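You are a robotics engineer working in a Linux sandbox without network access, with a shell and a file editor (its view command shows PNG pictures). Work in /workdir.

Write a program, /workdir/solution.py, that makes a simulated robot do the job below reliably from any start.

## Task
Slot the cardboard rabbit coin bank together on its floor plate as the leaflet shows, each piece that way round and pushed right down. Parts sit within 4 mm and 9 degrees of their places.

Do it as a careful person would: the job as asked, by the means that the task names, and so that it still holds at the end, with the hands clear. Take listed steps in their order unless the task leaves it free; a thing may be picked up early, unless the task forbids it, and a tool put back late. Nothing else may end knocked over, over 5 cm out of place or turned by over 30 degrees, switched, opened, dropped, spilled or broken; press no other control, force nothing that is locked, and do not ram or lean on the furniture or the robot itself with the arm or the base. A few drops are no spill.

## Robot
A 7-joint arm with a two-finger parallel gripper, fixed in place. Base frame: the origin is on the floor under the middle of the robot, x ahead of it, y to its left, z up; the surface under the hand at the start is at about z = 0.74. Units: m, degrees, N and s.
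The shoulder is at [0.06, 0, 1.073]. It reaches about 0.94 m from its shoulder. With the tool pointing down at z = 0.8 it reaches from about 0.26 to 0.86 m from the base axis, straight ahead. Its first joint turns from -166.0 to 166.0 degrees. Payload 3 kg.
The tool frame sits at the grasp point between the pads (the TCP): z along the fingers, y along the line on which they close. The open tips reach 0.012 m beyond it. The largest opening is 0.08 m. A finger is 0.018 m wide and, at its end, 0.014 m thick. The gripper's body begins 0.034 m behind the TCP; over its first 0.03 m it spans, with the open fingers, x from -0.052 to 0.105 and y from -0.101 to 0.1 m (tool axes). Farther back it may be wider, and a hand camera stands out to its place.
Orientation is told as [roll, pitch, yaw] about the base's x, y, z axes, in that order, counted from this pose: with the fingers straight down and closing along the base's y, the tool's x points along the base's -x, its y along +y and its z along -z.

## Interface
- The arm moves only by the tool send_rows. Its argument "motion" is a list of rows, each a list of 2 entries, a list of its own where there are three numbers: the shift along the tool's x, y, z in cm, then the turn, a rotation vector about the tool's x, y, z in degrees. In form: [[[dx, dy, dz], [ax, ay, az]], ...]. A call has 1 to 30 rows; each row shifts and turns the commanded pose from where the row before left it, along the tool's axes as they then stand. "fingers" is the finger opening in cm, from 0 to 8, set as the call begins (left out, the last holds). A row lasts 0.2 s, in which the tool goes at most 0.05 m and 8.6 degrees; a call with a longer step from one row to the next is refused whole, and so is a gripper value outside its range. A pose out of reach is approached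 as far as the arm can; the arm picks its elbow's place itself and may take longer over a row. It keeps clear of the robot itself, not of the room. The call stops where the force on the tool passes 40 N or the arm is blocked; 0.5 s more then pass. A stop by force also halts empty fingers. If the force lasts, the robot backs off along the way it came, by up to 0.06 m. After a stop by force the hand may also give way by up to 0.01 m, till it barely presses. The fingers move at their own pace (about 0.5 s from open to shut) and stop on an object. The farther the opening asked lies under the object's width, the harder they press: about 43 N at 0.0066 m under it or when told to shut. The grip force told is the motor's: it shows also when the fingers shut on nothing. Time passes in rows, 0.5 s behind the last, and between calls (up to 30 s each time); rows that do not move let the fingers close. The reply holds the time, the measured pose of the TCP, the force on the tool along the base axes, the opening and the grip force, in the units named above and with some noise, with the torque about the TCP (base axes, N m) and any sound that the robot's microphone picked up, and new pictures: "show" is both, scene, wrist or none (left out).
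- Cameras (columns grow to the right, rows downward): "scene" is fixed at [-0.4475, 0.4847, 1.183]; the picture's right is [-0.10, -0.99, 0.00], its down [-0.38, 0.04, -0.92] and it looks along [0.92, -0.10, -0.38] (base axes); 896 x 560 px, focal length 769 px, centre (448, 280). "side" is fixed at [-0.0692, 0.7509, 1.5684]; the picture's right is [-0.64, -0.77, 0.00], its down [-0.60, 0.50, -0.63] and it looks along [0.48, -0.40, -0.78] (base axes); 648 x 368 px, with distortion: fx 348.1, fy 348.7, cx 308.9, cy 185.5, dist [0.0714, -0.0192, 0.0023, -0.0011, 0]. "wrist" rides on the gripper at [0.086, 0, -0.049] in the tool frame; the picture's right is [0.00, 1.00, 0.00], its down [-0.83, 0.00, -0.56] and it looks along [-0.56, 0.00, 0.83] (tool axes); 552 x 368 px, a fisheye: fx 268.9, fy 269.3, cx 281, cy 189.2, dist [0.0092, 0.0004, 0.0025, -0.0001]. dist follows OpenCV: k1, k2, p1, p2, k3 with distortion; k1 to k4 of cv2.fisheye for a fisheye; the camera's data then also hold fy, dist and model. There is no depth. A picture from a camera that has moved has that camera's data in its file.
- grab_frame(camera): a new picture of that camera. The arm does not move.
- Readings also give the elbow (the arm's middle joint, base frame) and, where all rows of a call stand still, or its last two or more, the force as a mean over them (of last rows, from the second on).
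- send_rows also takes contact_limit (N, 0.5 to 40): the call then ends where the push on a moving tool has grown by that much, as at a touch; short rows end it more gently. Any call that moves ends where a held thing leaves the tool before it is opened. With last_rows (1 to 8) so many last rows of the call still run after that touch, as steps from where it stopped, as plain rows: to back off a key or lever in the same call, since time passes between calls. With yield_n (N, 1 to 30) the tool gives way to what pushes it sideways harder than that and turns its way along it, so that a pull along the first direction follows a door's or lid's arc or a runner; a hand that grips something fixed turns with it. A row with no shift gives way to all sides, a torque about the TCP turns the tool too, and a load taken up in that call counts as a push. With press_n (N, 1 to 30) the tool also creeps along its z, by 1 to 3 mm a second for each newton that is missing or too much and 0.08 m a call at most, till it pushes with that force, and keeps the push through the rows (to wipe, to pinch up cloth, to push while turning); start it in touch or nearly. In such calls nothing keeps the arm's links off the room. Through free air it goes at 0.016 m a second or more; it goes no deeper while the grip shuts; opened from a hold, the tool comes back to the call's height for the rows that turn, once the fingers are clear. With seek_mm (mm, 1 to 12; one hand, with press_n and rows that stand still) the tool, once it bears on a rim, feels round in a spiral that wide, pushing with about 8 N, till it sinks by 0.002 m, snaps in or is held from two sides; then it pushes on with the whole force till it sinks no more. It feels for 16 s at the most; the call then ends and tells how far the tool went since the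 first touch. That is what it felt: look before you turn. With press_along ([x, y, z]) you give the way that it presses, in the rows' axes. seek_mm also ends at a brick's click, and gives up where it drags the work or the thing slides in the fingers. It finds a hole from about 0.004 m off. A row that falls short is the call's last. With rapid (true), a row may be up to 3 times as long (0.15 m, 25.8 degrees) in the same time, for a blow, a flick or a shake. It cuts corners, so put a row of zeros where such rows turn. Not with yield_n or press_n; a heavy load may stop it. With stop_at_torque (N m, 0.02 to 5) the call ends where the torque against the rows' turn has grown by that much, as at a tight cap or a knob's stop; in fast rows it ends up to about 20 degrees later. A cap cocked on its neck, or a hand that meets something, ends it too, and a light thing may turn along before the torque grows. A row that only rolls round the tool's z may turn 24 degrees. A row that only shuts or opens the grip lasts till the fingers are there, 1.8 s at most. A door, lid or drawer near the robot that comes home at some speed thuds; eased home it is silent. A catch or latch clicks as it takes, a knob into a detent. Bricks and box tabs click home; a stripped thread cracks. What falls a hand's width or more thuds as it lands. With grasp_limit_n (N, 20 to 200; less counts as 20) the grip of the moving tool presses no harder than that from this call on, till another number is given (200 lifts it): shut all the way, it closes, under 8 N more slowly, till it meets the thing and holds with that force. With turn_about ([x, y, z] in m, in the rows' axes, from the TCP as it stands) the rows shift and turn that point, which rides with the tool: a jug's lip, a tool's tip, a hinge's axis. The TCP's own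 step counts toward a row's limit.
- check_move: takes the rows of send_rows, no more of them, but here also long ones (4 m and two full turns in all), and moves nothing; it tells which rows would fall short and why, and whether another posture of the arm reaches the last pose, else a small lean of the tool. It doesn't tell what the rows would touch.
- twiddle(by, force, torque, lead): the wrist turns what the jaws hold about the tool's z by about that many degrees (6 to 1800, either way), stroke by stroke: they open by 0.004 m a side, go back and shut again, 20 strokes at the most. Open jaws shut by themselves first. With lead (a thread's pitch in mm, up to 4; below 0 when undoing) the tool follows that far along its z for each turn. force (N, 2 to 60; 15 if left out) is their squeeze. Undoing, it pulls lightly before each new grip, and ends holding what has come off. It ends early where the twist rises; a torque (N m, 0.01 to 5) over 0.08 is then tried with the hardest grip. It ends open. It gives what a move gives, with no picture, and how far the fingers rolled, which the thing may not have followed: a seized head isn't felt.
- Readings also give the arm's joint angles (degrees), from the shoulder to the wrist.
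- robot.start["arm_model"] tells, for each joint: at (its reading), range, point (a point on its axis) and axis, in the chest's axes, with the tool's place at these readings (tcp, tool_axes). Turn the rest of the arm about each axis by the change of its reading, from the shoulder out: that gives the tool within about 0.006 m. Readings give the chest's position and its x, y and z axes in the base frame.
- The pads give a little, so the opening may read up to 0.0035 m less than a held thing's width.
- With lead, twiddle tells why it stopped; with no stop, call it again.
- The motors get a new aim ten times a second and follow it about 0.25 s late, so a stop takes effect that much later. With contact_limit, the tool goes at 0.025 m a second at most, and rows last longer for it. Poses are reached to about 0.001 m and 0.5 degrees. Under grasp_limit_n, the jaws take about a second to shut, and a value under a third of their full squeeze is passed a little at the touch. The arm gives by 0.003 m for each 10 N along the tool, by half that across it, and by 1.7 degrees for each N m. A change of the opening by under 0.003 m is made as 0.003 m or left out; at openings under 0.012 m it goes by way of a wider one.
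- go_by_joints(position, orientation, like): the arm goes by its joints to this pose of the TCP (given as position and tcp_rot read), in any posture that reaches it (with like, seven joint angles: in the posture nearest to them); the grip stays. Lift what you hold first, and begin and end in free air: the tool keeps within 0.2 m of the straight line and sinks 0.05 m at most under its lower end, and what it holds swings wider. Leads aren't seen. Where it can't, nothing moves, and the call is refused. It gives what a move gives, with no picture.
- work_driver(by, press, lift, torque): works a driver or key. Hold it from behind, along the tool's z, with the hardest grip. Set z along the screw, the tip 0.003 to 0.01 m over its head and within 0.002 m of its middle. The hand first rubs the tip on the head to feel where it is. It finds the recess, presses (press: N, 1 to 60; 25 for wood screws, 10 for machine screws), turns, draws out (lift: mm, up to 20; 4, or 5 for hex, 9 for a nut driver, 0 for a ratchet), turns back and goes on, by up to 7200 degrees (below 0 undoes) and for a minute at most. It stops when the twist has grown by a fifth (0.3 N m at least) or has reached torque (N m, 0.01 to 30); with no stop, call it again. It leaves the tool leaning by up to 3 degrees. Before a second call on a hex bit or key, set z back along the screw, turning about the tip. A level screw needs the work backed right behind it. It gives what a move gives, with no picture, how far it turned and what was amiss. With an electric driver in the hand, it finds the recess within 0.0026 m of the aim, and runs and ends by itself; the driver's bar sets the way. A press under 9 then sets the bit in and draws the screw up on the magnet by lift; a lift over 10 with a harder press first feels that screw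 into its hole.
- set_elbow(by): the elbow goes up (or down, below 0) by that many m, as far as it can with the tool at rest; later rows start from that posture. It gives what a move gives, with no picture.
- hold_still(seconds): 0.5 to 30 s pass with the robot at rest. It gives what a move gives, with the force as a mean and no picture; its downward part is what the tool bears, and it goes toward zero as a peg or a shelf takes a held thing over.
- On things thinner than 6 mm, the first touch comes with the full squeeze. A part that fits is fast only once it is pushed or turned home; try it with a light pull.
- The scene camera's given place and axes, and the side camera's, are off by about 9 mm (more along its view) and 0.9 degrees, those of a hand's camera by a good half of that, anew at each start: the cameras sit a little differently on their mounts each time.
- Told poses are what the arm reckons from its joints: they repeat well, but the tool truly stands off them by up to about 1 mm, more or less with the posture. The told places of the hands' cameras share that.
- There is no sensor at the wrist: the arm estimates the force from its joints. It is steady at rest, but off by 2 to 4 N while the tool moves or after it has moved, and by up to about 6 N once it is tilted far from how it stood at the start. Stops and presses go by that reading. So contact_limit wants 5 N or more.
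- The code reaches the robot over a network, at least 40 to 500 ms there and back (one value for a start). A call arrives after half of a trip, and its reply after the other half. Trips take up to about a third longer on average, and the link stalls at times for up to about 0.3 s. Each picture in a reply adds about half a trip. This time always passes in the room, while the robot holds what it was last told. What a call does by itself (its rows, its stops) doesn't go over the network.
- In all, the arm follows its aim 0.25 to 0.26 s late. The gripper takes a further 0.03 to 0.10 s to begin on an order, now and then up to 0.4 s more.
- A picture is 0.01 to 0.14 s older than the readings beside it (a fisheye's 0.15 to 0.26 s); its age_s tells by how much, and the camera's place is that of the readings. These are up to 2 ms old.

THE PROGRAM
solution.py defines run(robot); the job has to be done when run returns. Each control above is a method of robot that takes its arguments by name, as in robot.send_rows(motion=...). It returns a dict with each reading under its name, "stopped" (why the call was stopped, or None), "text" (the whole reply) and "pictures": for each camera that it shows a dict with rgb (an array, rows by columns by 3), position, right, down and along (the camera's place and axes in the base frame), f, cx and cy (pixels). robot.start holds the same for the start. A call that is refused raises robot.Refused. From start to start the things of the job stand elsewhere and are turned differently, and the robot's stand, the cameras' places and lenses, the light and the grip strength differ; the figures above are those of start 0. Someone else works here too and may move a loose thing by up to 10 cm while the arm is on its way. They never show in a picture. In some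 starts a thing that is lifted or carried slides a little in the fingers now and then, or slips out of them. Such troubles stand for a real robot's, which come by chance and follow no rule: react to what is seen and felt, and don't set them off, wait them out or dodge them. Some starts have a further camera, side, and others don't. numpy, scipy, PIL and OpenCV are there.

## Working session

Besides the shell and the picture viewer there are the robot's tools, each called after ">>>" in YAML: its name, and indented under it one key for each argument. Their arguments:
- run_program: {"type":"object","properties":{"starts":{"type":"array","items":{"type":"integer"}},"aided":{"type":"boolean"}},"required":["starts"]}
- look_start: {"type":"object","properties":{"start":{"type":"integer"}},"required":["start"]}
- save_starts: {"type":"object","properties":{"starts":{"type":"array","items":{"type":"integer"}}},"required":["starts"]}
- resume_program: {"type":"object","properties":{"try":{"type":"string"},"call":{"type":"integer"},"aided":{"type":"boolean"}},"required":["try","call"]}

Start 0 reads:
time_s: 0.0
position: [0.3525, 0.3336, 1.0638]
tcp_rot: [0.0, 0.0, 0.0]
wrist_force: [0.0, 0.0, 0.0]
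wrist_torque: [0.0, 0.0, 0.0]
gripper_width: 0.08
grasp_force: 0.1
joint angles: [48.6, -17.4, 0.1, 138.6, 0.1, 58.8, 48.7]
elbow: [0.0498, -0.012, 1.3991]
chest position: [-0.0001, 0.0001, 1.073]
chest axes: [[1.0, 0.0, 0.0], [0.0, 1.0, 0.0], [0.0, 0.0, 1.0]]
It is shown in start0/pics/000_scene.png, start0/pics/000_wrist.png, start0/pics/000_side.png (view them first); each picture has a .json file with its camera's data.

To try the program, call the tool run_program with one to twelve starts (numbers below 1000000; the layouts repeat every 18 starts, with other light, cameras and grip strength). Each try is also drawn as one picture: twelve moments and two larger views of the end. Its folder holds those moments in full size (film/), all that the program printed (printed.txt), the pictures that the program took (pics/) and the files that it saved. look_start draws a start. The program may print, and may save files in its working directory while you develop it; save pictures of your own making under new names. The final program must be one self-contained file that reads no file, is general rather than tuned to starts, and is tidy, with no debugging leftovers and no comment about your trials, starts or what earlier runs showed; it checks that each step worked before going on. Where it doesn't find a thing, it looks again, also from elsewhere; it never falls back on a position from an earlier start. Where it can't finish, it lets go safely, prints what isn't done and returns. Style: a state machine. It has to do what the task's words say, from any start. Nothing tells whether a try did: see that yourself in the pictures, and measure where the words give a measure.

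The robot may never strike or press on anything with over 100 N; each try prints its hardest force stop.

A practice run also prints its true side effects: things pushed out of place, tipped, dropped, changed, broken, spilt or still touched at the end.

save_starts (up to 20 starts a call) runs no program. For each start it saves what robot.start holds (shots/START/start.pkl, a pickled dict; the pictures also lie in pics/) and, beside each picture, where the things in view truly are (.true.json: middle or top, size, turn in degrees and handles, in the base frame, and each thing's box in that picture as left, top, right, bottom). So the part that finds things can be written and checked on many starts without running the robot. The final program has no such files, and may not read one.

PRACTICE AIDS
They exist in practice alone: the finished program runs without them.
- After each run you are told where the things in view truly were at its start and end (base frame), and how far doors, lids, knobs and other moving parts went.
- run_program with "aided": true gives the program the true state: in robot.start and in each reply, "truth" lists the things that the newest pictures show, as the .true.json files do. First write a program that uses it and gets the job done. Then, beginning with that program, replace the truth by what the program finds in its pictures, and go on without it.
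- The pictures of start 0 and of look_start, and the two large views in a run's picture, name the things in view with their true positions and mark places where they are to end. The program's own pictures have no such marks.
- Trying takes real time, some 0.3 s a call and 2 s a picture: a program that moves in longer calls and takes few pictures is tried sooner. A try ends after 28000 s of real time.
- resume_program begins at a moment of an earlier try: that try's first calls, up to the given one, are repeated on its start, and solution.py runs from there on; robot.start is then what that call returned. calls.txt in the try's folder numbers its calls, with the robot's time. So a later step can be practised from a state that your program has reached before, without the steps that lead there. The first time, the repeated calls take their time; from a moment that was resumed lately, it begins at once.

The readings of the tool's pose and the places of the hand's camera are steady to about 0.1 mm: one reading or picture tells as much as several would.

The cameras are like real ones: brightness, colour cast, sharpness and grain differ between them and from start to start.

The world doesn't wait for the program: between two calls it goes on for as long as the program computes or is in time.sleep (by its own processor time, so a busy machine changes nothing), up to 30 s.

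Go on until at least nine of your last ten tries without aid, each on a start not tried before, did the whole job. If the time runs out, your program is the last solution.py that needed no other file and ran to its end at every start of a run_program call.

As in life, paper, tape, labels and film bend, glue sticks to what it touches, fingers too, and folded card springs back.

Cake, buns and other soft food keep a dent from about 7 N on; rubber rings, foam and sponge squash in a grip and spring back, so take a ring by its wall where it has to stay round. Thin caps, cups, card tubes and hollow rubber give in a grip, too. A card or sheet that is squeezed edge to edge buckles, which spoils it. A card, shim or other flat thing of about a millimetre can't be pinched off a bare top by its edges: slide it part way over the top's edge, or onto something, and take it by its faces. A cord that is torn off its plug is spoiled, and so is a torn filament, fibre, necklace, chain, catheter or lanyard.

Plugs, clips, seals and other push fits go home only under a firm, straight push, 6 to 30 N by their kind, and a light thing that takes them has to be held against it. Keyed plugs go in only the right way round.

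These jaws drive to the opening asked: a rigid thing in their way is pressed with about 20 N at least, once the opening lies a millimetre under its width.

```bash
cd /workdir; ls -laR . | head -50; for f in start0/pics/*.json; do echo $f; cat $f; echo; done; nproc; free -g; python3 -c "import sys,cv2,scipy,numpy; print(sys.version, cv2.__version__, scipy.__version__, numpy.__version__)"
```

```text
.:
total 16
drwxr-xr-x  4 agent agent 4096 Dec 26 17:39 .
drwxr-xr-x 22 root  root  4096 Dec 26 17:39 ..
drwxr-xr-x  2 agent agent 4096 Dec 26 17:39 pics
drwxr-xr-x  3 agent agent 4096 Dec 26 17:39 start0

./pics:
total 8
drwxr-xr-x 2 agent agent 4096 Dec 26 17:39 .
drwxr-xr-x 4 agent agent 4096 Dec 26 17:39 ..

./start0:
total 12
drwxr-xr-x 3 agent agent 4096 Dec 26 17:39 .
drwxr-xr-x 4 agent agent 4096 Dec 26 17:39 ..
drwxr-xr-x 2 agent agent 4096 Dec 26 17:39 pics

./start0/pics:
total 1612
drwxr-xr-x 2 agent agent   4096 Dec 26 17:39 .
drwxr-xr-x 3 agent agent   4096 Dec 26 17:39 ..
-rw-r--r-- 1 agent agent    196 Jan  1  1970 000_scene.json
-rw-r--r-- 1 agent agent 903322 Jan  1  1970 000_scene.png
-rw-r--r-- 1 agent agent    277 Jan  1  1970 000_side.json
-rw-r--r-- 1 agent agent 355296 Jan  1  1970 000_side.png
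-rw-r--r-- 1 agent agent    270 Jan  1  1970 000_wrist.json
-rw-r--r-- 1 agent agent 368451 Jan  1  1970 000_wrist.png
start0/pics/000_scene.json
{"position": [-0.4475, 0.4847, 1.183], "right": [-0.105, -0.9945, 0.0], "down": [-0.3802, 0.0402, -0.924], "along": [0.9189, -0.097, -0.3823], "f": 769.3, "cx": 448.0, "cy": 280.0, "age_s": 0.068}
start0/pics/000_side.json
{"position": [-0.0692, 0.7509, 1.5684], "right": [-0.6432, -0.7657, 0.0], "down": [-0.5965, 0.5011, -0.627], "along": [0.4801, -0.4033, -0.779], "f": 348.1, "cx": 308.9, "cy": 185.5, "fy": 348.7, "dist": [0.0714, -0.0192, 0.0023, -0.0011, 0], "model": "radial", "age_s": 0.077}
start0/pics/000_wrist.json
{"position": [0.2666, 0.3333, 1.112], "right": [-0.0007, 1.0, 0.0003], "down": [0.8272, 0.0004, 0.5619], "along": [0.5619, 0.0007, -0.8272], "f": 268.9, "cx": 281.0, "cy": 189.2, "fy": 269.3, "dist": [0.0092, 0.0004, 0.0025, -0.0001], "model": "fisheye", "age_s": 0.196}
2
               total        used        free      shared  buff/cache   available
Mem:               3           0           3           0           0           3
Swap:              0           0           0
3.13.15 (main, Aug  5 2026, 12:25:43) [GCC 15.3.0] 4.12.0 1.16.1 2.3.5
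```

View /workdir/start0/pics/000_scene.png

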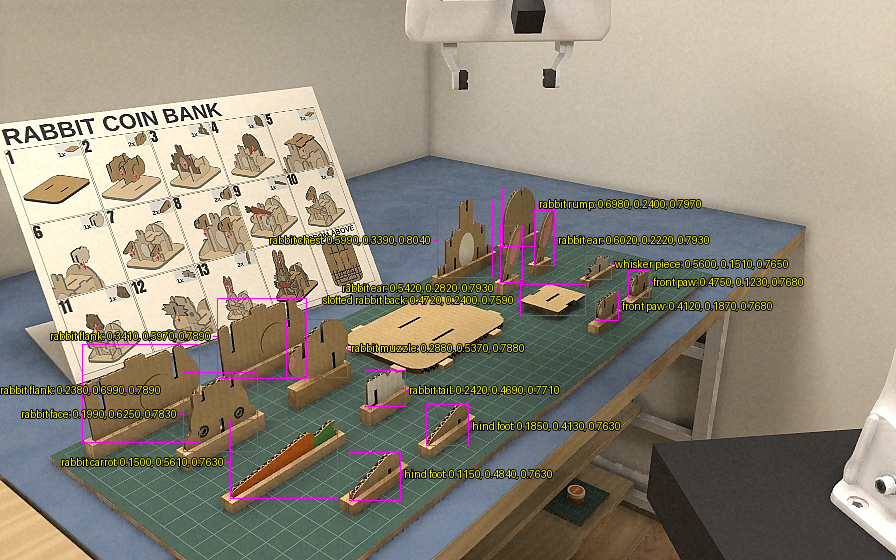

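View /workdir/start0/pics/000_wrist.png

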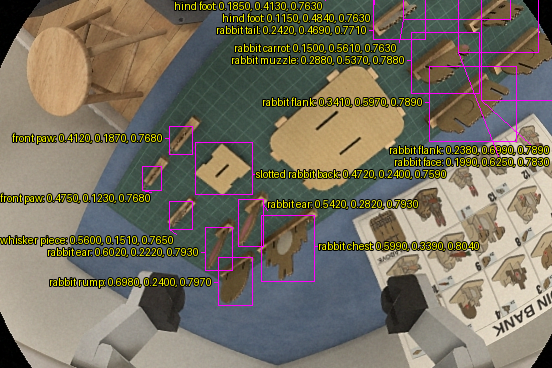

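View /workdir/start0/pics/000_side.png

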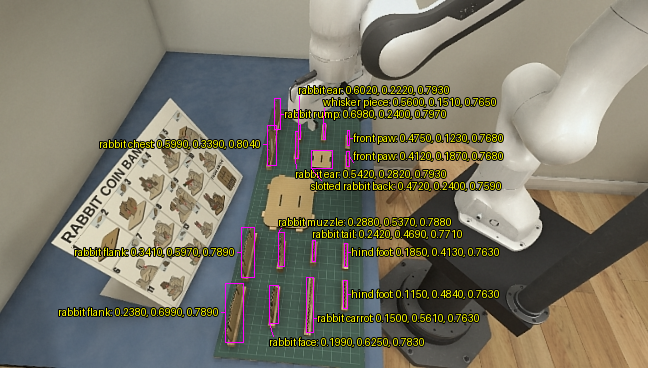

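>>> save_starts:
  starts: [0,1,2,3,4,5,6,7,8,9,10,11,12,13,14,15,16,17]

```text
shots/0: start.pkl, pics/000_scene.true.json, pics/000_wrist.true.json, pics/000_side.true.json
shots/1: start.pkl, pics/000_scene.true.json, pics/000_wrist.true.json, pics/000_side.true.json
shots/2: start.pkl, pics/000_scene.true.json, pics/000_wrist.true.json, pics/000_side.true.json
shots/3: start.pkl, pics/000_scene.true.json, pics/000_wrist.true.json, pics/000_side.true.json
shots/4: start.pkl, pics/000_scene.true.json, pics/000_wrist.true.json, pics/000_side.true.json
shots/5: start.pkl, pics/000_scene.true.json, pics/000_wrist.true.json, pics/000_side.true.json
shots/6: start.pkl, pics/000_scene.true.json, pics/000_wrist.true.json, pics/000_side.true.json
shots/7: start.pkl, pics/000_scene.true.json, pics/000_wrist.true.json, pics/000_side.true.json
shots/8: start.pkl, pics/000_scene.true.json, pics/000_wrist.true.json, pics/000_side.true.json
shots/9: start.pkl, pics/000_scene.true.json, pics/000_wrist.true.json, pics/000_side.true.json
shots/10: start.pkl, pics/000_scene.true.json, pics/000_wrist.true.json, pics/000_side.true.json
shots/11: start.pkl, pics/000_scene.true.json, pics/000_wrist.true.json, pics/000_side.true.json
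shots/12: start.pkl, pics/000_scene.true.json, pics/000_wrist.true.json, pics/000_side.true.json
shots/13: start.pkl, pics/000_scene.true.json, pics/000_wrist.true.json, pics/000_side.true.json
shots/14: start.pkl, pics/000_scene.true.json, pics/000_wrist.true.json, pics/000_side.true.json
shots/15: start.pkl, pics/000_scene.true.json, pics/000_wrist.true.json, pics/000_side.true.json
shots/16: start.pkl, pics/000_scene.true.json, pics/000_wrist.true.json, pics/000_side.true.json
shots/17: start.pkl, pics/000_scene.true.json, pics/000_wrist.true.json, pics/000_side.true.json
```

```bash
cd /workdir; ls -la shots/0 shots/0/pics; cat shots/0/pics/000_scene.true.json; python3 -c "
import pickle
s=pickle.load(open('shots/0/start.pkl','rb'))
for k,v in s.items():
    if k=='pictures':
        for c,p in v.items(): print(c,{a:(b.shape if a=='rgb' else b) for a,b in p.items()})
    else: print(k,v)
"; pip list 2>/dev/null; which gcc g++ cc
```

```text
shots/0:
total 2780
drwxr-xr-x  3 agent agent    4096 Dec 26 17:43 .
drwxr-xr-x 20 agent agent    4096 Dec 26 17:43 ..
drwxr-xr-x  2 agent agent    4096 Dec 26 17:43 pics
-rw-r--r--  1 agent agent 2833352 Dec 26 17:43 start.pkl

shots/0/pics:
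total 1612
drwxr-xr-x 2 agent agent   4096 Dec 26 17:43 .
drwxr-xr-x 3 agent agent   4096 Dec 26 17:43 ..
-rw-r--r-- 1 agent agent    196 Jan  1  1970 000_scene.json
-rw-r--r-- 1 agent agent 918077 Jan  1  1970 000_scene.png
-rw-r--r-- 1 agent agent   2794 Jan  1  1970 000_scene.true.json
-rw-r--r-- 1 agent agent    277 Jan  1  1970 000_side.json
-rw-r--r-- 1 agent agent 337495 Jan  1  1970 000_side.png
-rw-r--r-- 1 agent agent   2794 Jan  1  1970 000_side.true.json
-rw-r--r-- 1 agent agent    270 Jan  1  1970 000_wrist.json
-rw-r--r-- 1 agent agent 355711 Jan  1  1970 000_wrist.png
-rw-r--r-- 1 agent agent   2787 Jan  1  1970 000_wrist.true.json
{"time_s": 0.0, "things": [{"name": "rabbit flank", "centre": [0.341, 0.597, 0.789], "size": [0.116, 0.004, 0.081], "yaw": -45.0, "tilt": 0, "foot_top_z": [0.749, 0.829], "box": [217, 298, 306, 378]}, {"name": "rabbit flank", "centre": [0.238, 0.699, 0.789], "size": [0.116, 0.004, 0.081], "yaw": -45.0, "tilt": 0, "foot_top_z": [0.749, 0.829], "box": [82, 344, 199, 442]}, {"name": "rabbit chest", "centre": [0.599, 0.339, 0.804], "size": [0.126, 0.004, 0.11], "yaw": -45.0, "tilt": 0, "foot_top_z": [0.749, 0.859], "box": [437, 199, 492, 277]}, {"name": "rabbit rump", "centre": [0.698, 0.24, 0.797], "size": [0.086, 0.004, 0.096], "yaw": -45.0, "tilt": 0, "foot_top_z": [0.749, 0.845], "box": [502, 187, 535, 246]}, {"name": "hind foot", "centre": [0.185, 0.413, 0.763], "size": [0.06, 0.004, 0.028], "yaw": -45.0, "tilt": 0, "foot_top_z": [0.749, 0.777], "box": [426, 404, 468, 445]}, {"name": "hind foot", "centre": [0.115, 0.484, 0.763], "size": [0.06, 0.004, 0.028], "yaw": -45.0, "tilt": 0, "foot_top_z": [0.749, 0.777], "box": [349, 452, 400, 500]}, {"name": "rabbit tail", "centre": [0.242, 0.469, 0.771], "size": [0.054, 0.004, 0.044],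 "yaw": -45.0, "tilt": 0, "foot_top_z": [0.749, 0.793], "box": [365, 370, 405, 406]}, {"name": "front paw", "centre": [0.412, 0.187, 0.768], "size": [0.052, 0.004, 0.038], "yaw": -45.0, "tilt": 0, "foot_top_z": [0.749, 0.787], "box": [595, 291, 618, 320]}, {"name": "front paw", "centre": [0.475, 0.123, 0.768], "size": [0.052, 0.004, 0.038], "yaw": -45.0, "tilt": 0, "foot_top_z": [0.749, 0.787], "box": [628, 270, 649, 297]}, {"name": "rabbit carrot", "centre": [0.15, 0.561, 0.763], "size": [0.12, 0.004, 0.028], "yaw": -45.0, "tilt": 0, "foot_top_z": [0.749, 0.777], "box": [230, 419, 337, 498]}, {"name": "rabbit muzzle", "centre": [0.288, 0.537, 0.788], "size": [0.082, 0.004, 0.078], "yaw": -45.0, "tilt": 0, "foot_top_z": [0.748, 0.827], "box": [286, 319, 347, 377]}, {"name": "rabbit face", "centre": [0.199, 0.625, 0.783], "size": [0.08, 0.004, 0.068], "yaw": -45.0, "tilt": 0, "foot_top_z": [0.749, 0.817], "box": [183, 372, 257, 451]}, {"name": "whisker piece", "centre": [0.56, 0.151, 0.765], "size": [0.072, 0.004, 0.032], "yaw": -45.0, "tilt": 0, "foot_top_z": [0.749, 0.781], "box": [585, 255, 611, 279]}, {"name": "rabbit ear", "centre": [0.542, 0.282, 0.793], "size": [0.031, 0.004, 0.091], "yaw": -45.0, "tilt": 15, "foot_top_z": [0.745, 0.841], "box": [500, 225, 522, 282]}, {"name": "rabbit ear", "centre": [0.602, 0.222, 0.793], "size": [0.031, 0.004, 0.091], "yaw": -45.0, "tilt": 15, "foot_top_z": [0.745, 0.841], "box": [534, 210, 554, 265]}, {"name": "slotted rabbit back", "centre": [0.472, 0.24, 0.759], "size": [0.071, 0.058, 0.004], "yaw": -45.0, "tilt": 0, "foot_top_z": [0.757, 0.761], "box": [520, 284, 585, 315]}]}stopped None
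text time_s: 0.0
position: [0.3525, 0.3336, 1.0638]
tcp_rot: [0.0, 0.0, 0.0]
wrist_force: [0.0, 0.0, 0.0]
wrist_torque: [0.0, 0.0, 0.0]
gripper_width: 0.08
grasp_force: 0.1
joint angles: [48.6, -17.4, 0.1, 138.6, 0.1, 58.8, 48.7]
elbow: [0.0498, -0.012, 1.3991]
chest position: [-0.0001, 0.0001, 1.073]
chest axes: [[1.0, 0.0, 0.0], [0.0, 1.0, 0.0], [0.0, 0.0, 1.0]]
time_s 0.0
position [0.3525, 0.3336, 1.0638]
tcp_rot [0.0, 0.0, 0.0]
wrist_force [0.0, 0.0, 0.0]
wrist_torque [0.0, 0.0, 0.0]
gripper_width 0.08
grasp_force 0.1
joint angles [48.6, -17.4, 0.1, 138.6, 0.1, 58.8, 48.7]
elbow [0.0498, -0.012, 1.3991]
chest position [-0.0001, 0.0001, 1.073]
chest axes [[1.0, 0.0, 0.0], [0.0, 1.0, 0.0], [0.0, 0.0, 1.0]]
scene {'position': array([-0.4475,  0.4847,  1.183 ]), 'right': array([-0.105 , -0.9945,  0.    ]), 'down': array([-0.3802,  0.0402, -0.924 ]), 'along': array([ 0.9189, -0.097 , -0.3823]), 'f': 769.3, 'cx': 448.0, 'cy': 280.0, 'age_s': 0.068, 'rgb': (560, 896, 3)}
wrist {'position': array([0.2666, 0.3333, 1.112 ]), 'right': array([-7.e-04,  1.e+00,  3.e-04]), 'down': array([8.272e-01, 4.000e-04, 5.619e-01]), 'along': array([ 5.619e-01,  7.000e-04, -8.272e-01]), 'f': 268.9, 'cx': 281.0, 'cy': 189.2, 'fy': 269.3, 'dist': array([ 0.0092,  0.0004,  0.0025, -0.0001]), 'model': 'fisheye', 'age_s': 0.196, 'rgb': (368, 552, 3)}
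side {'position': array([-0.0692,  0.7509,  1.5684]), 'right': array([-0.6432, -0.7657,  0.    ]), 'down': array([-0.5965,  0.5011, -0.627 ]), 'along': array([ 0.4801, -0.4033, -0.779 ]), 'f': 348.1, 'cx': 308.9, 'cy': 185.5, 'fy': 348.7, 'dist': array([ 0.0714, -0.0192,  0.0023, -0.0011,  0.    ]), 'model': 'radial', 'age_s': 0.077, 'rgb': (368, 648, 3)}
arm_model {'at': [48.61, -17.37, 0.13, 138.58, 0.05, 58.8, 48.68], 'range': [[-164.0, 164.0], [-99.0, 99.0], [-164.0, 164.0], [6.0, 174.0], [-164.0, 164.0], [-33.0, 179.0], [-209.0, 119.0]], 'point': [[0.06, 0.0, 0.0], [0.06, 0.0, 0.0], [-0.0024, -0.0708, 0.3016], [0.0495, -0.0116, 0.3262], [0.2944, 0.2674, 0.1978], [0.2944, 0.2674, 0.1978], [0.3525, 0.3335, 0.0908]], 'axis': [[0.0, 0.0, 1.0], [-0.7502, 0.6612, 0.0], [-0.1974, -0.224, 0.9544], [-0.7517, 0.6595, -0.0007], [0.5644, 0.6427, -0.5181], [-0.7514, 0.6599, 0.0001], [-0.0001, 0.0, -1.0]], 'slides': [False, False, False, False, False, False, False], 'tcp': [0.3525, 0.3335, -0.0092], 'tool_axes': [[-1.0, -0.0005, 0.0001], [-0.0005, 1.0, 0.0], [-0.0001, 0.0, -1.0]]}which: no gcc in (/usr/local/sbin:/usr/local/bin:/usr/sbin:/usr/bin:/sbin:/bin)
which: no g++ in (/usr/local/sbin:/usr/local/bin:/usr/sbin:/usr/bin:/sbin:/bin)
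which: no cc in (/usr/local/sbin:/usr/local/bin:/usr/sbin:/usr/bin:/sbin:/bin)
```

View /workdir/shots/0/pics/000_scene.png

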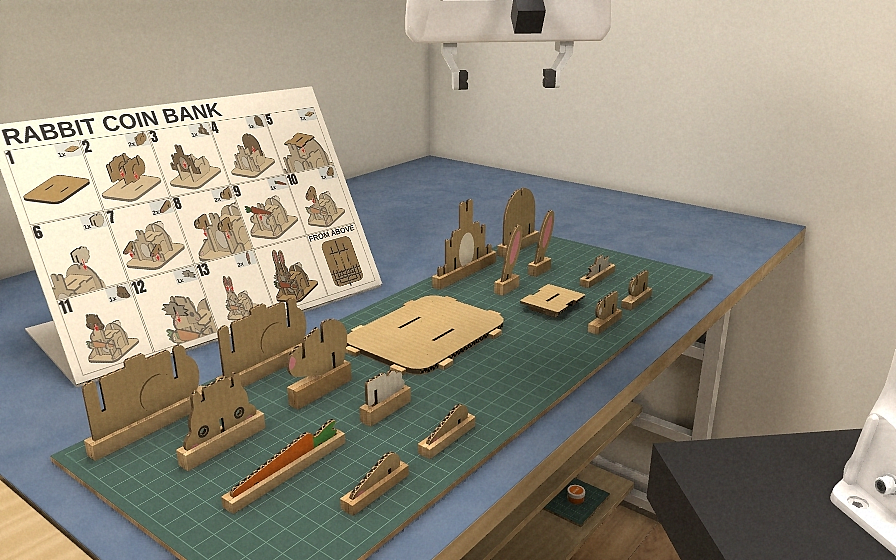

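```bash
cd /workdir; mkdir -p v; python3 -c "
from PIL import Image
import json,pickle,numpy as np
for k in range(3):
    W=Image.new('RGB',(896*2,560*3))
    for i in range(6):
        W.paste(Image.open(f'shots/{k*6+i}/pics/000_scene.png'),((i%2)*896,(i//2)*560))
    W.save(f'v/sheet{k}.png')
W=Image.new('RGB',(552*3,368*6))
for i in range(18):
    W.paste(Image.open(f'shots/{i}/pics/000_wrist.png'),((i%3)*552,(i//3)*368))
W.save('v/wsheet.png')
for i in range(18):
    s=pickle.load(open(f'shots/{i}/start.pkl','rb'))
    print(i,s['position'],s['tcp_rot'],s['chest position'],list(s['pictures'].keys()), s['pictures']['wrist']['f'], s['pictures']['wrist']['cx'],s['pictures']['wrist']['cy'], s['pictures']['wrist']['rgb'].shape, s['pictures']['scene']['position'])
    T={}
    for c in ['scene','wrist','side']:
        for t in json.load(open(f'shots/{i}/pics/000_{c}.true.json'))['things']:
            T[(t['name'],tuple(t['centre']))]=t
    for t in T.values():
        a=np.radians(t['yaw']); c=t['centre']
        print('   ',t['name'],t['centre'],t['size'],t['yaw'],t['tilt'],t['foot_top_z'])
" | head -120
```

```text
0 [0.3525, 0.3336, 1.0638] [0.0, 0.0, 0.0] [-0.0001, 0.0001, 1.073] ['scene', 'wrist', 'side'] 268.9 281.0 189.2 (368, 552, 3) [-0.4475  0.4847  1.183 ]
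    rabbit flank [0.341, 0.597, 0.789] [0.116, 0.004, 0.081] -45.0 0 [0.749, 0.829]
    rabbit flank [0.238, 0.699, 0.789] [0.116, 0.004, 0.081] -45.0 0 [0.749, 0.829]
    rabbit chest [0.599, 0.339, 0.804] [0.126, 0.004, 0.11] -45.0 0 [0.749, 0.859]
    rabbit rump [0.698, 0.24, 0.797] [0.086, 0.004, 0.096] -45.0 0 [0.749, 0.845]
    hind foot [0.185, 0.413, 0.763] [0.06, 0.004, 0.028] -45.0 0 [0.749, 0.777]
    hind foot [0.115, 0.484, 0.763] [0.06, 0.004, 0.028] -45.0 0 [0.749, 0.777]
    rabbit tail [0.242, 0.469, 0.771] [0.054, 0.004, 0.044] -45.0 0 [0.749, 0.793]
    front paw [0.412, 0.187, 0.768] [0.052, 0.004, 0.038] -45.0 0 [0.749, 0.787]
    front paw [0.475, 0.123, 0.768] [0.052, 0.004, 0.038] -45.0 0 [0.749, 0.787]
    rabbit carrot [0.15, 0.561, 0.763] [0.12, 0.004, 0.028] -45.0 0 [0.749, 0.777]
    rabbit muzzle [0.288, 0.537, 0.788] [0.082, 0.004, 0.078] -45.0 0 [0.748, 0.827]
    rabbit face [0.199, 0.625, 0.783] [0.08, 0.004, 0.068] -45.0 0 [0.749, 0.817]
    whisker piece [0.56, 0.151, 0.765] [0.072, 0.004, 0.032] -45.0 0 [0.749, 0.781]
    rabbit ear [0.542, 0.282, 0.793] [0.031, 0.004, 0.091] -45.0 15 [0.745, 0.841]
    rabbit ear [0.602, 0.222, 0.793] [0.031, 0.004, 0.091] -45.0 15 [0.745, 0.841]
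    slotted rabbit back [0.472, 0.24, 0.759] [0.071, 0.058, 0.004] -45.0 0 [0.757, 0.761]
1 [0.3919, 0.3151, 1.0819] [0.0, 0.0, 0.0] [-0.0002, 0.0002, 1.0731] ['scene', 'wrist', 'side'] 268.9 281.0 189.2 (368, 552, 3) [-0.7117  0.5495  1.3352]
    rabbit flank [0.412, 0.667, 0.789] [0.116, 0.004, 0.081] -45.0 0 [0.749, 0.829]
    rabbit flank [0.309, 0.77, 0.789] [0.116, 0.004, 0.081] -45.0 0 [0.749, 0.829]
    rabbit chest [0.67, 0.409, 0.804] [0.126, 0.004, 0.11] -45.0 0 [0.749, 0.859]
    rabbit rump [0.769, 0.31, 0.797] [0.086, 0.004, 0.096] -45.0 0 [0.749, 0.845]
    hind foot [0.256, 0.484, 0.763] [0.06, 0.004, 0.028] -45.0 0 [0.749, 0.777]
    hind foot [0.185, 0.554, 0.763] [0.06, 0.004, 0.028] -45.0 0 [0.749, 0.777]
    rabbit tail [0.313, 0.54, 0.771] [0.054, 0.004, 0.044] -45.0 0 [0.749, 0.793]
    front paw [0.482, 0.257, 0.768] [0.052, 0.004, 0.038] -45.0 0 [0.749, 0.787]
    front paw [0.546, 0.194, 0.768] [0.052, 0.004, 0.038] -45.0 0 [0.749, 0.787]
    rabbit carrot [0.221, 0.632, 0.763] [0.12, 0.004, 0.028] -45.0 0 [0.749, 0.777]
    rabbit muzzle [0.358, 0.608, 0.788] [0.082, 0.004, 0.078] -45.0 0 [0.748, 0.827]
    rabbit face [0.27, 0.696, 0.783] [0.08, 0.004, 0.068] -45.0 0 [0.749, 0.817]
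    whisker piece [0.631, 0.222, 0.765] [0.072, 0.004, 0.032] -45.0 0 [0.749, 0.781]
    rabbit ear [0.613, 0.353, 0.793] [0.031, 0.004, 0.091] -45.0 15 [0.745, 0.841]
    rabbit ear [0.673, 0.293, 0.793] [0.031, 0.004, 0.091] -45.0 15 [0.745, 0.841]
    slotted rabbit back [0.542, 0.31, 0.759] [0.071, 0.058, 0.004] -45.0 0 [0.757, 0.761]
2 [0.276, 0.3513, 0.9987] [-0.1, 0.1, -0.1] [0.0001, 0.0, 1.073] ['scene', 'wrist', 'side'] 268.9 281.0 189.2 (368, 552, 3) [-0.2837  0.8383  1.0683]
    rabbit flank [0.412, 0.597, 0.789] [0.116, 0.004, 0.081] -45.0 0 [0.749, 0.829]
    rabbit flank [0.309, 0.699, 0.789] [0.116, 0.004, 0.081] -45.0 0 [0.749, 0.829]
    rabbit chest [0.67, 0.339, 0.804] [0.126, 0.004, 0.11] -45.0 0 [0.749, 0.859]
    rabbit rump [0.769, 0.24, 0.797] [0.086, 0.004, 0.096] -45.0 0 [0.749, 0.845]
    hind foot [0.256, 0.413, 0.763] [0.06, 0.004, 0.028] -45.0 0 [0.749, 0.777]
    hind foot [0.185, 0.484, 0.763] [0.06, 0.004, 0.028] -45.0 0 [0.749, 0.777]
    rabbit tail [0.313, 0.469, 0.771] [0.054, 0.004, 0.044] -45.0 0 [0.749, 0.793]
    front paw [0.482, 0.187, 0.768] [0.052, 0.004, 0.038] -45.0 0 [0.749, 0.787]
    front paw [0.546, 0.123, 0.768] [0.052, 0.004, 0.038] -45.0 0 [0.749, 0.787]
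    rabbit carrot [0.221, 0.561, 0.763] [0.12, 0.004, 0.028] -45.0 0 [0.749, 0.777]
    rabbit muzzle [0.358, 0.537, 0.788] [0.082, 0.004, 0.078] -45.0 0 [0.748, 0.827]
    rabbit face [0.27, 0.625, 0.783] [0.08, 0.004, 0.068] -45.0 0 [0.749, 0.817]
    whisker piece [0.631, 0.151, 0.765] [0.072, 0.004, 0.032] -45.0 0 [0.749, 0.781]
    rabbit ear [0.613, 0.282, 0.793] [0.031, 0.004, 0.091] -45.0 15 [0.745, 0.841]
    rabbit ear [0.673, 0.222, 0.793] [0.031, 0.004, 0.091] -45.0 15 [0.745, 0.841]
    slotted rabbit back [0.542, 0.24, 0.759] [0.071, 0.058, 0.004] -45.0 0 [0.757, 0.761]
3 [0.085, 0.5449, 1.0218] [0.1, 0.0, 0.0] [-0.0, -0.0002, 1.0731] ['scene', 'wrist', 'side'] 268.9 281.0 189.2 (368, 552, 3) [ 0.4149 -0.4528  1.2036]
    rabbit flank [0.341, 0.597, 0.789] [0.116, 0.004, 0.081] -45.0 0 [0.749, 0.829]
    rabbit flank [0.238, 0.699, 0.789] [0.116, 0.004, 0.081] -45.0 0 [0.749, 0.829]
    rabbit chest [0.599, 0.339, 0.804] [0.126, 0.004, 0.11] -45.0 0 [0.749, 0.859]
    rabbit rump [0.698, 0.24, 0.797] [0.086, 0.004, 0.096] -45.0 0 [0.749, 0.845]
    hind foot [0.185, 0.413, 0.763] [0.06, 0.004, 0.028] -45.0 0 [0.749, 0.777]
    hind foot [0.115, 0.484, 0.763] [0.06, 0.004, 0.028] -45.0 0 [0.749, 0.777]
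    rabbit tail [0.242, 0.469, 0.771] [0.054, 0.004, 0.044] -45.0 0 [0.749, 0.793]
    front paw [0.412, 0.187, 0.768] [0.052, 0.004, 0.038] -45.0 0 [0.749, 0.787]
    front paw [0.475, 0.123, 0.768] [0.052, 0.004, 0.038] -45.0 0 [0.749, 0.787]
    rabbit carrot [0.15, 0.561, 0.763] [0.12, 0.004, 0.028] -45.0 0 [0.749, 0.777]
    rabbit muzzle [0.288, 0.537, 0.788] [0.082, 0.004, 0.078] -45.0 0 [0.748, 0.827]
    rabbit face [0.199, 0.625, 0.783] [0.08, 0.004, 0.068] -45.0 0 [0.749, 0.817]
    whisker piece [0.56, 0.151, 0.765] [0.072, 0.004, 0.032] -45.0 0 [0.749, 0.781]
    rabbit ear [0.542, 0.282, 0.793] [0.031, 0.004, 0.091] -45.0 15 [0.745, 0.841]
    rabbit ear [0.602, 0.222, 0.793] [0.031, 0.004, 0.091] -45.0 15 [0.745, 0.841]
    slotted rabbit back [0.472, 0.24, 0.759] [0.071, 0.058, 0.004] -45.0 0 [0.757, 0.761]
4 [0.4267, 0.2307, 1.0052] [0.0, 0.0, 0.0] [0.0001, -0.0, 1.0731] ['scene', 'wrist', 'side'] 268.9 281.0 189.2 (368, 552, 3) [-0.3209  0.536   1.2666]
    rabbit flank [0.447, 0.703, 0.789] [0.116, 0.004, 0.081] -45.0 0 [0.749, 0.829]
    rabbit flank [0.344, 0.805, 0.789] [0.116, 0.004, 0.081] -45.0 0 [0.749, 0.829]
    rabbit chest [0.705, 0.445, 0.804] [0.126, 0.004, 0.11] -45.0 0 [0.749, 0.859]
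    rabbit rump [0.804, 0.346, 0.797] [0.086, 0.004, 0.096] -45.0 0 [0.749, 0.845]
    hind foot [0.291, 0.519, 0.763] [0.06, 0.004, 0.028] -45.0 0 [0.749, 0.777]
    hind foot [0.221, 0.59, 0.763] [0.06, 0.004, 0.028] -45.0 0 [0.749, 0.777]
    rabbit tail [0.348, 0.575, 0.771] [0.054, 0.004, 0.044] -45.0 0 [0.749, 0.793]
    front paw [0.518, 0.293, 0.768] [0.052, 0.004, 0.038] -45.0 0 [0.749, 0.787]
    front paw [0.581, 0.229, 0.768] [0.052, 0.004, 0.038] -45.0 0 [0.749, 0.787]
    rabbit carrot [0.256, 0.667, 0.763] [0.12, 0.004, 0.028] -45.0 0 [0.749, 0.777]
    rabbit muzzle [0.394, 0.643, 0.788] [0.082, 0.004, 0.078] -45.0 0 [0.748, 0.827]
    rabbit face [0.305, 0.731, 0.783] [0.08, 0.004, 0.068] -45.0 0 [0.749, 0.817]
    whisker piece [0.666, 0.257, 0.765] [0.072, 0.004, 0.032] -45.0 0 [0.749, 0.781]
    rabbit ear [0.648, 0.388, 0.793] [0.031, 0.004, 0.091] -45.0 15 [0.745, 0.841]
    rabbit ear [0.708, 0.328, 0.793] [0.031, 0.004, 0.091] -45.0 15 [0.745, 0.841]
    slotted rabbit back [0.578, 0.346, 0.759] [0.071, 0.058, 0.004] -45.0 0 [0.757, 0.761]
5 [0.4383, 0.2082, 1.0695] [0.0, 0.0, 0.0] [0.0002, -0.0001, 1.073] ['scene', 'wrist', 'side'] 268.9 281.0 189.2 (368, 552, 3) [-0.3689  0.6595  1.219 ]
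    rabbit flank [0.412, 0.738, 0.789] [0.116, 0.004, 0.081] -45.0 0 [0.749, 0.829]
    rabbit flank [0.309, 0.841, 0.789] [0.116, 0.004, 0.081] -45.0 0 [0.749, 0.829]
    rabbit chest [0.67, 0.48, 0.804] [0.126, 0.004, 0.11] -45.0 0 [0.749, 0.859]
    rabbit rump [0.769, 0.381, 0.797] [0.086, 0.004, 0.096] -45.0 0 [0.749, 0.845]
    hind foot [0.256, 0.554, 0.763] [0.06, 0.004, 0.028] -45.0 0 [0.749, 0.777]
    hind foot [0.185, 0.625, 0.763] [0.06, 0.004, 0.028] -45.0 0 [0.749, 0.777]
    rabbit tail [0.313, 0.611, 0.771] [0.054, 0.004, 0.044] -45.0 0 [0.749, 0.793]
    front paw [0.482, 0.328, 0.768] [0.052, 0.004, 0.038] -45.0 0 [0.749, 0.787]
    front paw [0.546, 0.264, 0.768] [0.052, 0.004, 0.038] -45.0 0 [0.749, 0.787]
    rabbit carrot [0.221, 0.703, 0.763] [0.12, 0.004, 0.028] -45.0 0 [0.749, 0.777]
    rabbit muzzle [0.358, 0.678, 0.788] [0.082, 0.004, 0.078] -45.0 0 [0.748, 0.827]
    rabbit face [0.27, 0.767, 0.783] [0.08, 0.004, 0.068] -45.0 0 [0.749, 0.817]
    whisker piece [0.631, 0.293, 0.765] [0.072, 0.004, 0.032] -45.0 0 [0.749, 0.781]
    rabbit ear [0.613, 0.424, 0.793] [0.031, 0.004, 0.091] -45.0 15 [0.745, 0.841]
    rabbit ear [0.673, 0.364, 0.793] [0.031, 0.004, 0.091] -45.0 15 [0.745, 0.841]
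    slotted rabbit back [0.542, 0.381, 0.759] [0.071, 0.058, 0.004] -45.0 0 [0.757, 0.761]
6 [0.4034, 0.3013, 1.0401] [0.0, 0.0, 0.0] [0.0001, 0.0001, 1.073] ['scene', 'wrist', 'side'] 268.9 281.0 189.2 (368, 552, 3) [-0.3281  0.7093  1.1029]
    rabbit flank [0.447, 0.632, 0.789] [0.116, 0.004, 0.081] -45.0 0 [0.749, 0.829]
    rabbit flank [0.344, 0.735, 0.789] [0.116, 0.004, 0.081] -45.0 0 [0.749, 0.829]
    rabbit chest [0.705, 0.374, 0.804] [0.126, 0.004, 0.11] -45.0 0 [0.749, 0.859]
    rabbit rump [0.804, 0.275, 0.797] [0.086, 0.004, 0.096] -45.0 0 [0.749, 0.845]
    hind foot [0.291, 0.448, 0.763] [0.06, 0.004, 0.028] -45.0 0 [0.749, 0.777]
    hind foot [0.221, 0.519, 0.763] [0.06, 0.004, 0.028] -45.0 0 [0.749, 0.777]
    rabbit tail [0.348, 0.505, 0.771] [0.054, 0.004, 0.044] -45.0 0 [0.749, 0.793]
    front paw [0.518, 0.222, 0.768] [0.052, 0.004, 0.038] -45.0 0 [0.749, 0.787]
    front paw [0.581, 0.158, 0.768] [0.052, 0.004, 0.038] -45.0 0 [0.749, 0.787]
    rabbit carrot [0.256, 0.597, 0.763] [0.12, 0.004, 0.028] -45.0 0 [0.749, 0.777]
    rabbit muzzle [0.394, 0.572, 0.788] [0.082, 0.004, 0.078] -45.0 0 [0.748, 0.827]
    rabbit face [0.305, 0.66, 0.783] [0.08, 0.004, 0.068] -45.0 0 [0.749, 0.817]
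    whisker piece [0.666, 0.187, 0.765] [0.072, 0.004, 0.032] -45.0 0 [0.749, 0.781]
    rabbit ear [0.648, 0.318, 0.793] [0.031, 0.004, 0.091] -45.0 15 [0.745, 0.841]
    rabbit ear [0.708, 0.257, 0.793] [0.031, 0.004, 0.091] -45.0 15 [0.745, 0.841]
    slotted rabbit back [0.578, 0.275, 0.759] [0.071, 0.058, 0.004] -45.0 0 [0.757, 0.761]
7 [0.4365, 0.0286, 1.0745] [0.0, -0.1, 0.0] [0.0, -0.0002, 1.073] ['scene', 'wrist', 'side'] 268.9 281.0 189.2 (368, 552, 3) [-0.3644  0.3846  1.1907]Traceback (most recent call last):
  File "<string>", line 22, in <module>
    print('   ',t['name'],t['centre'],t['size'],t['yaw'],t['tilt'],t['foot_top_z'])
    ~~~~~^^^^^^^^^^^^^^^^^^^^^^^^^^^^^^^^^^^^^^^^^^^^^^^^^^^^^^^^^^^^^^^^^^^^^^^^^^
BrokenPipeError: [Errno 32] Broken pipe
```

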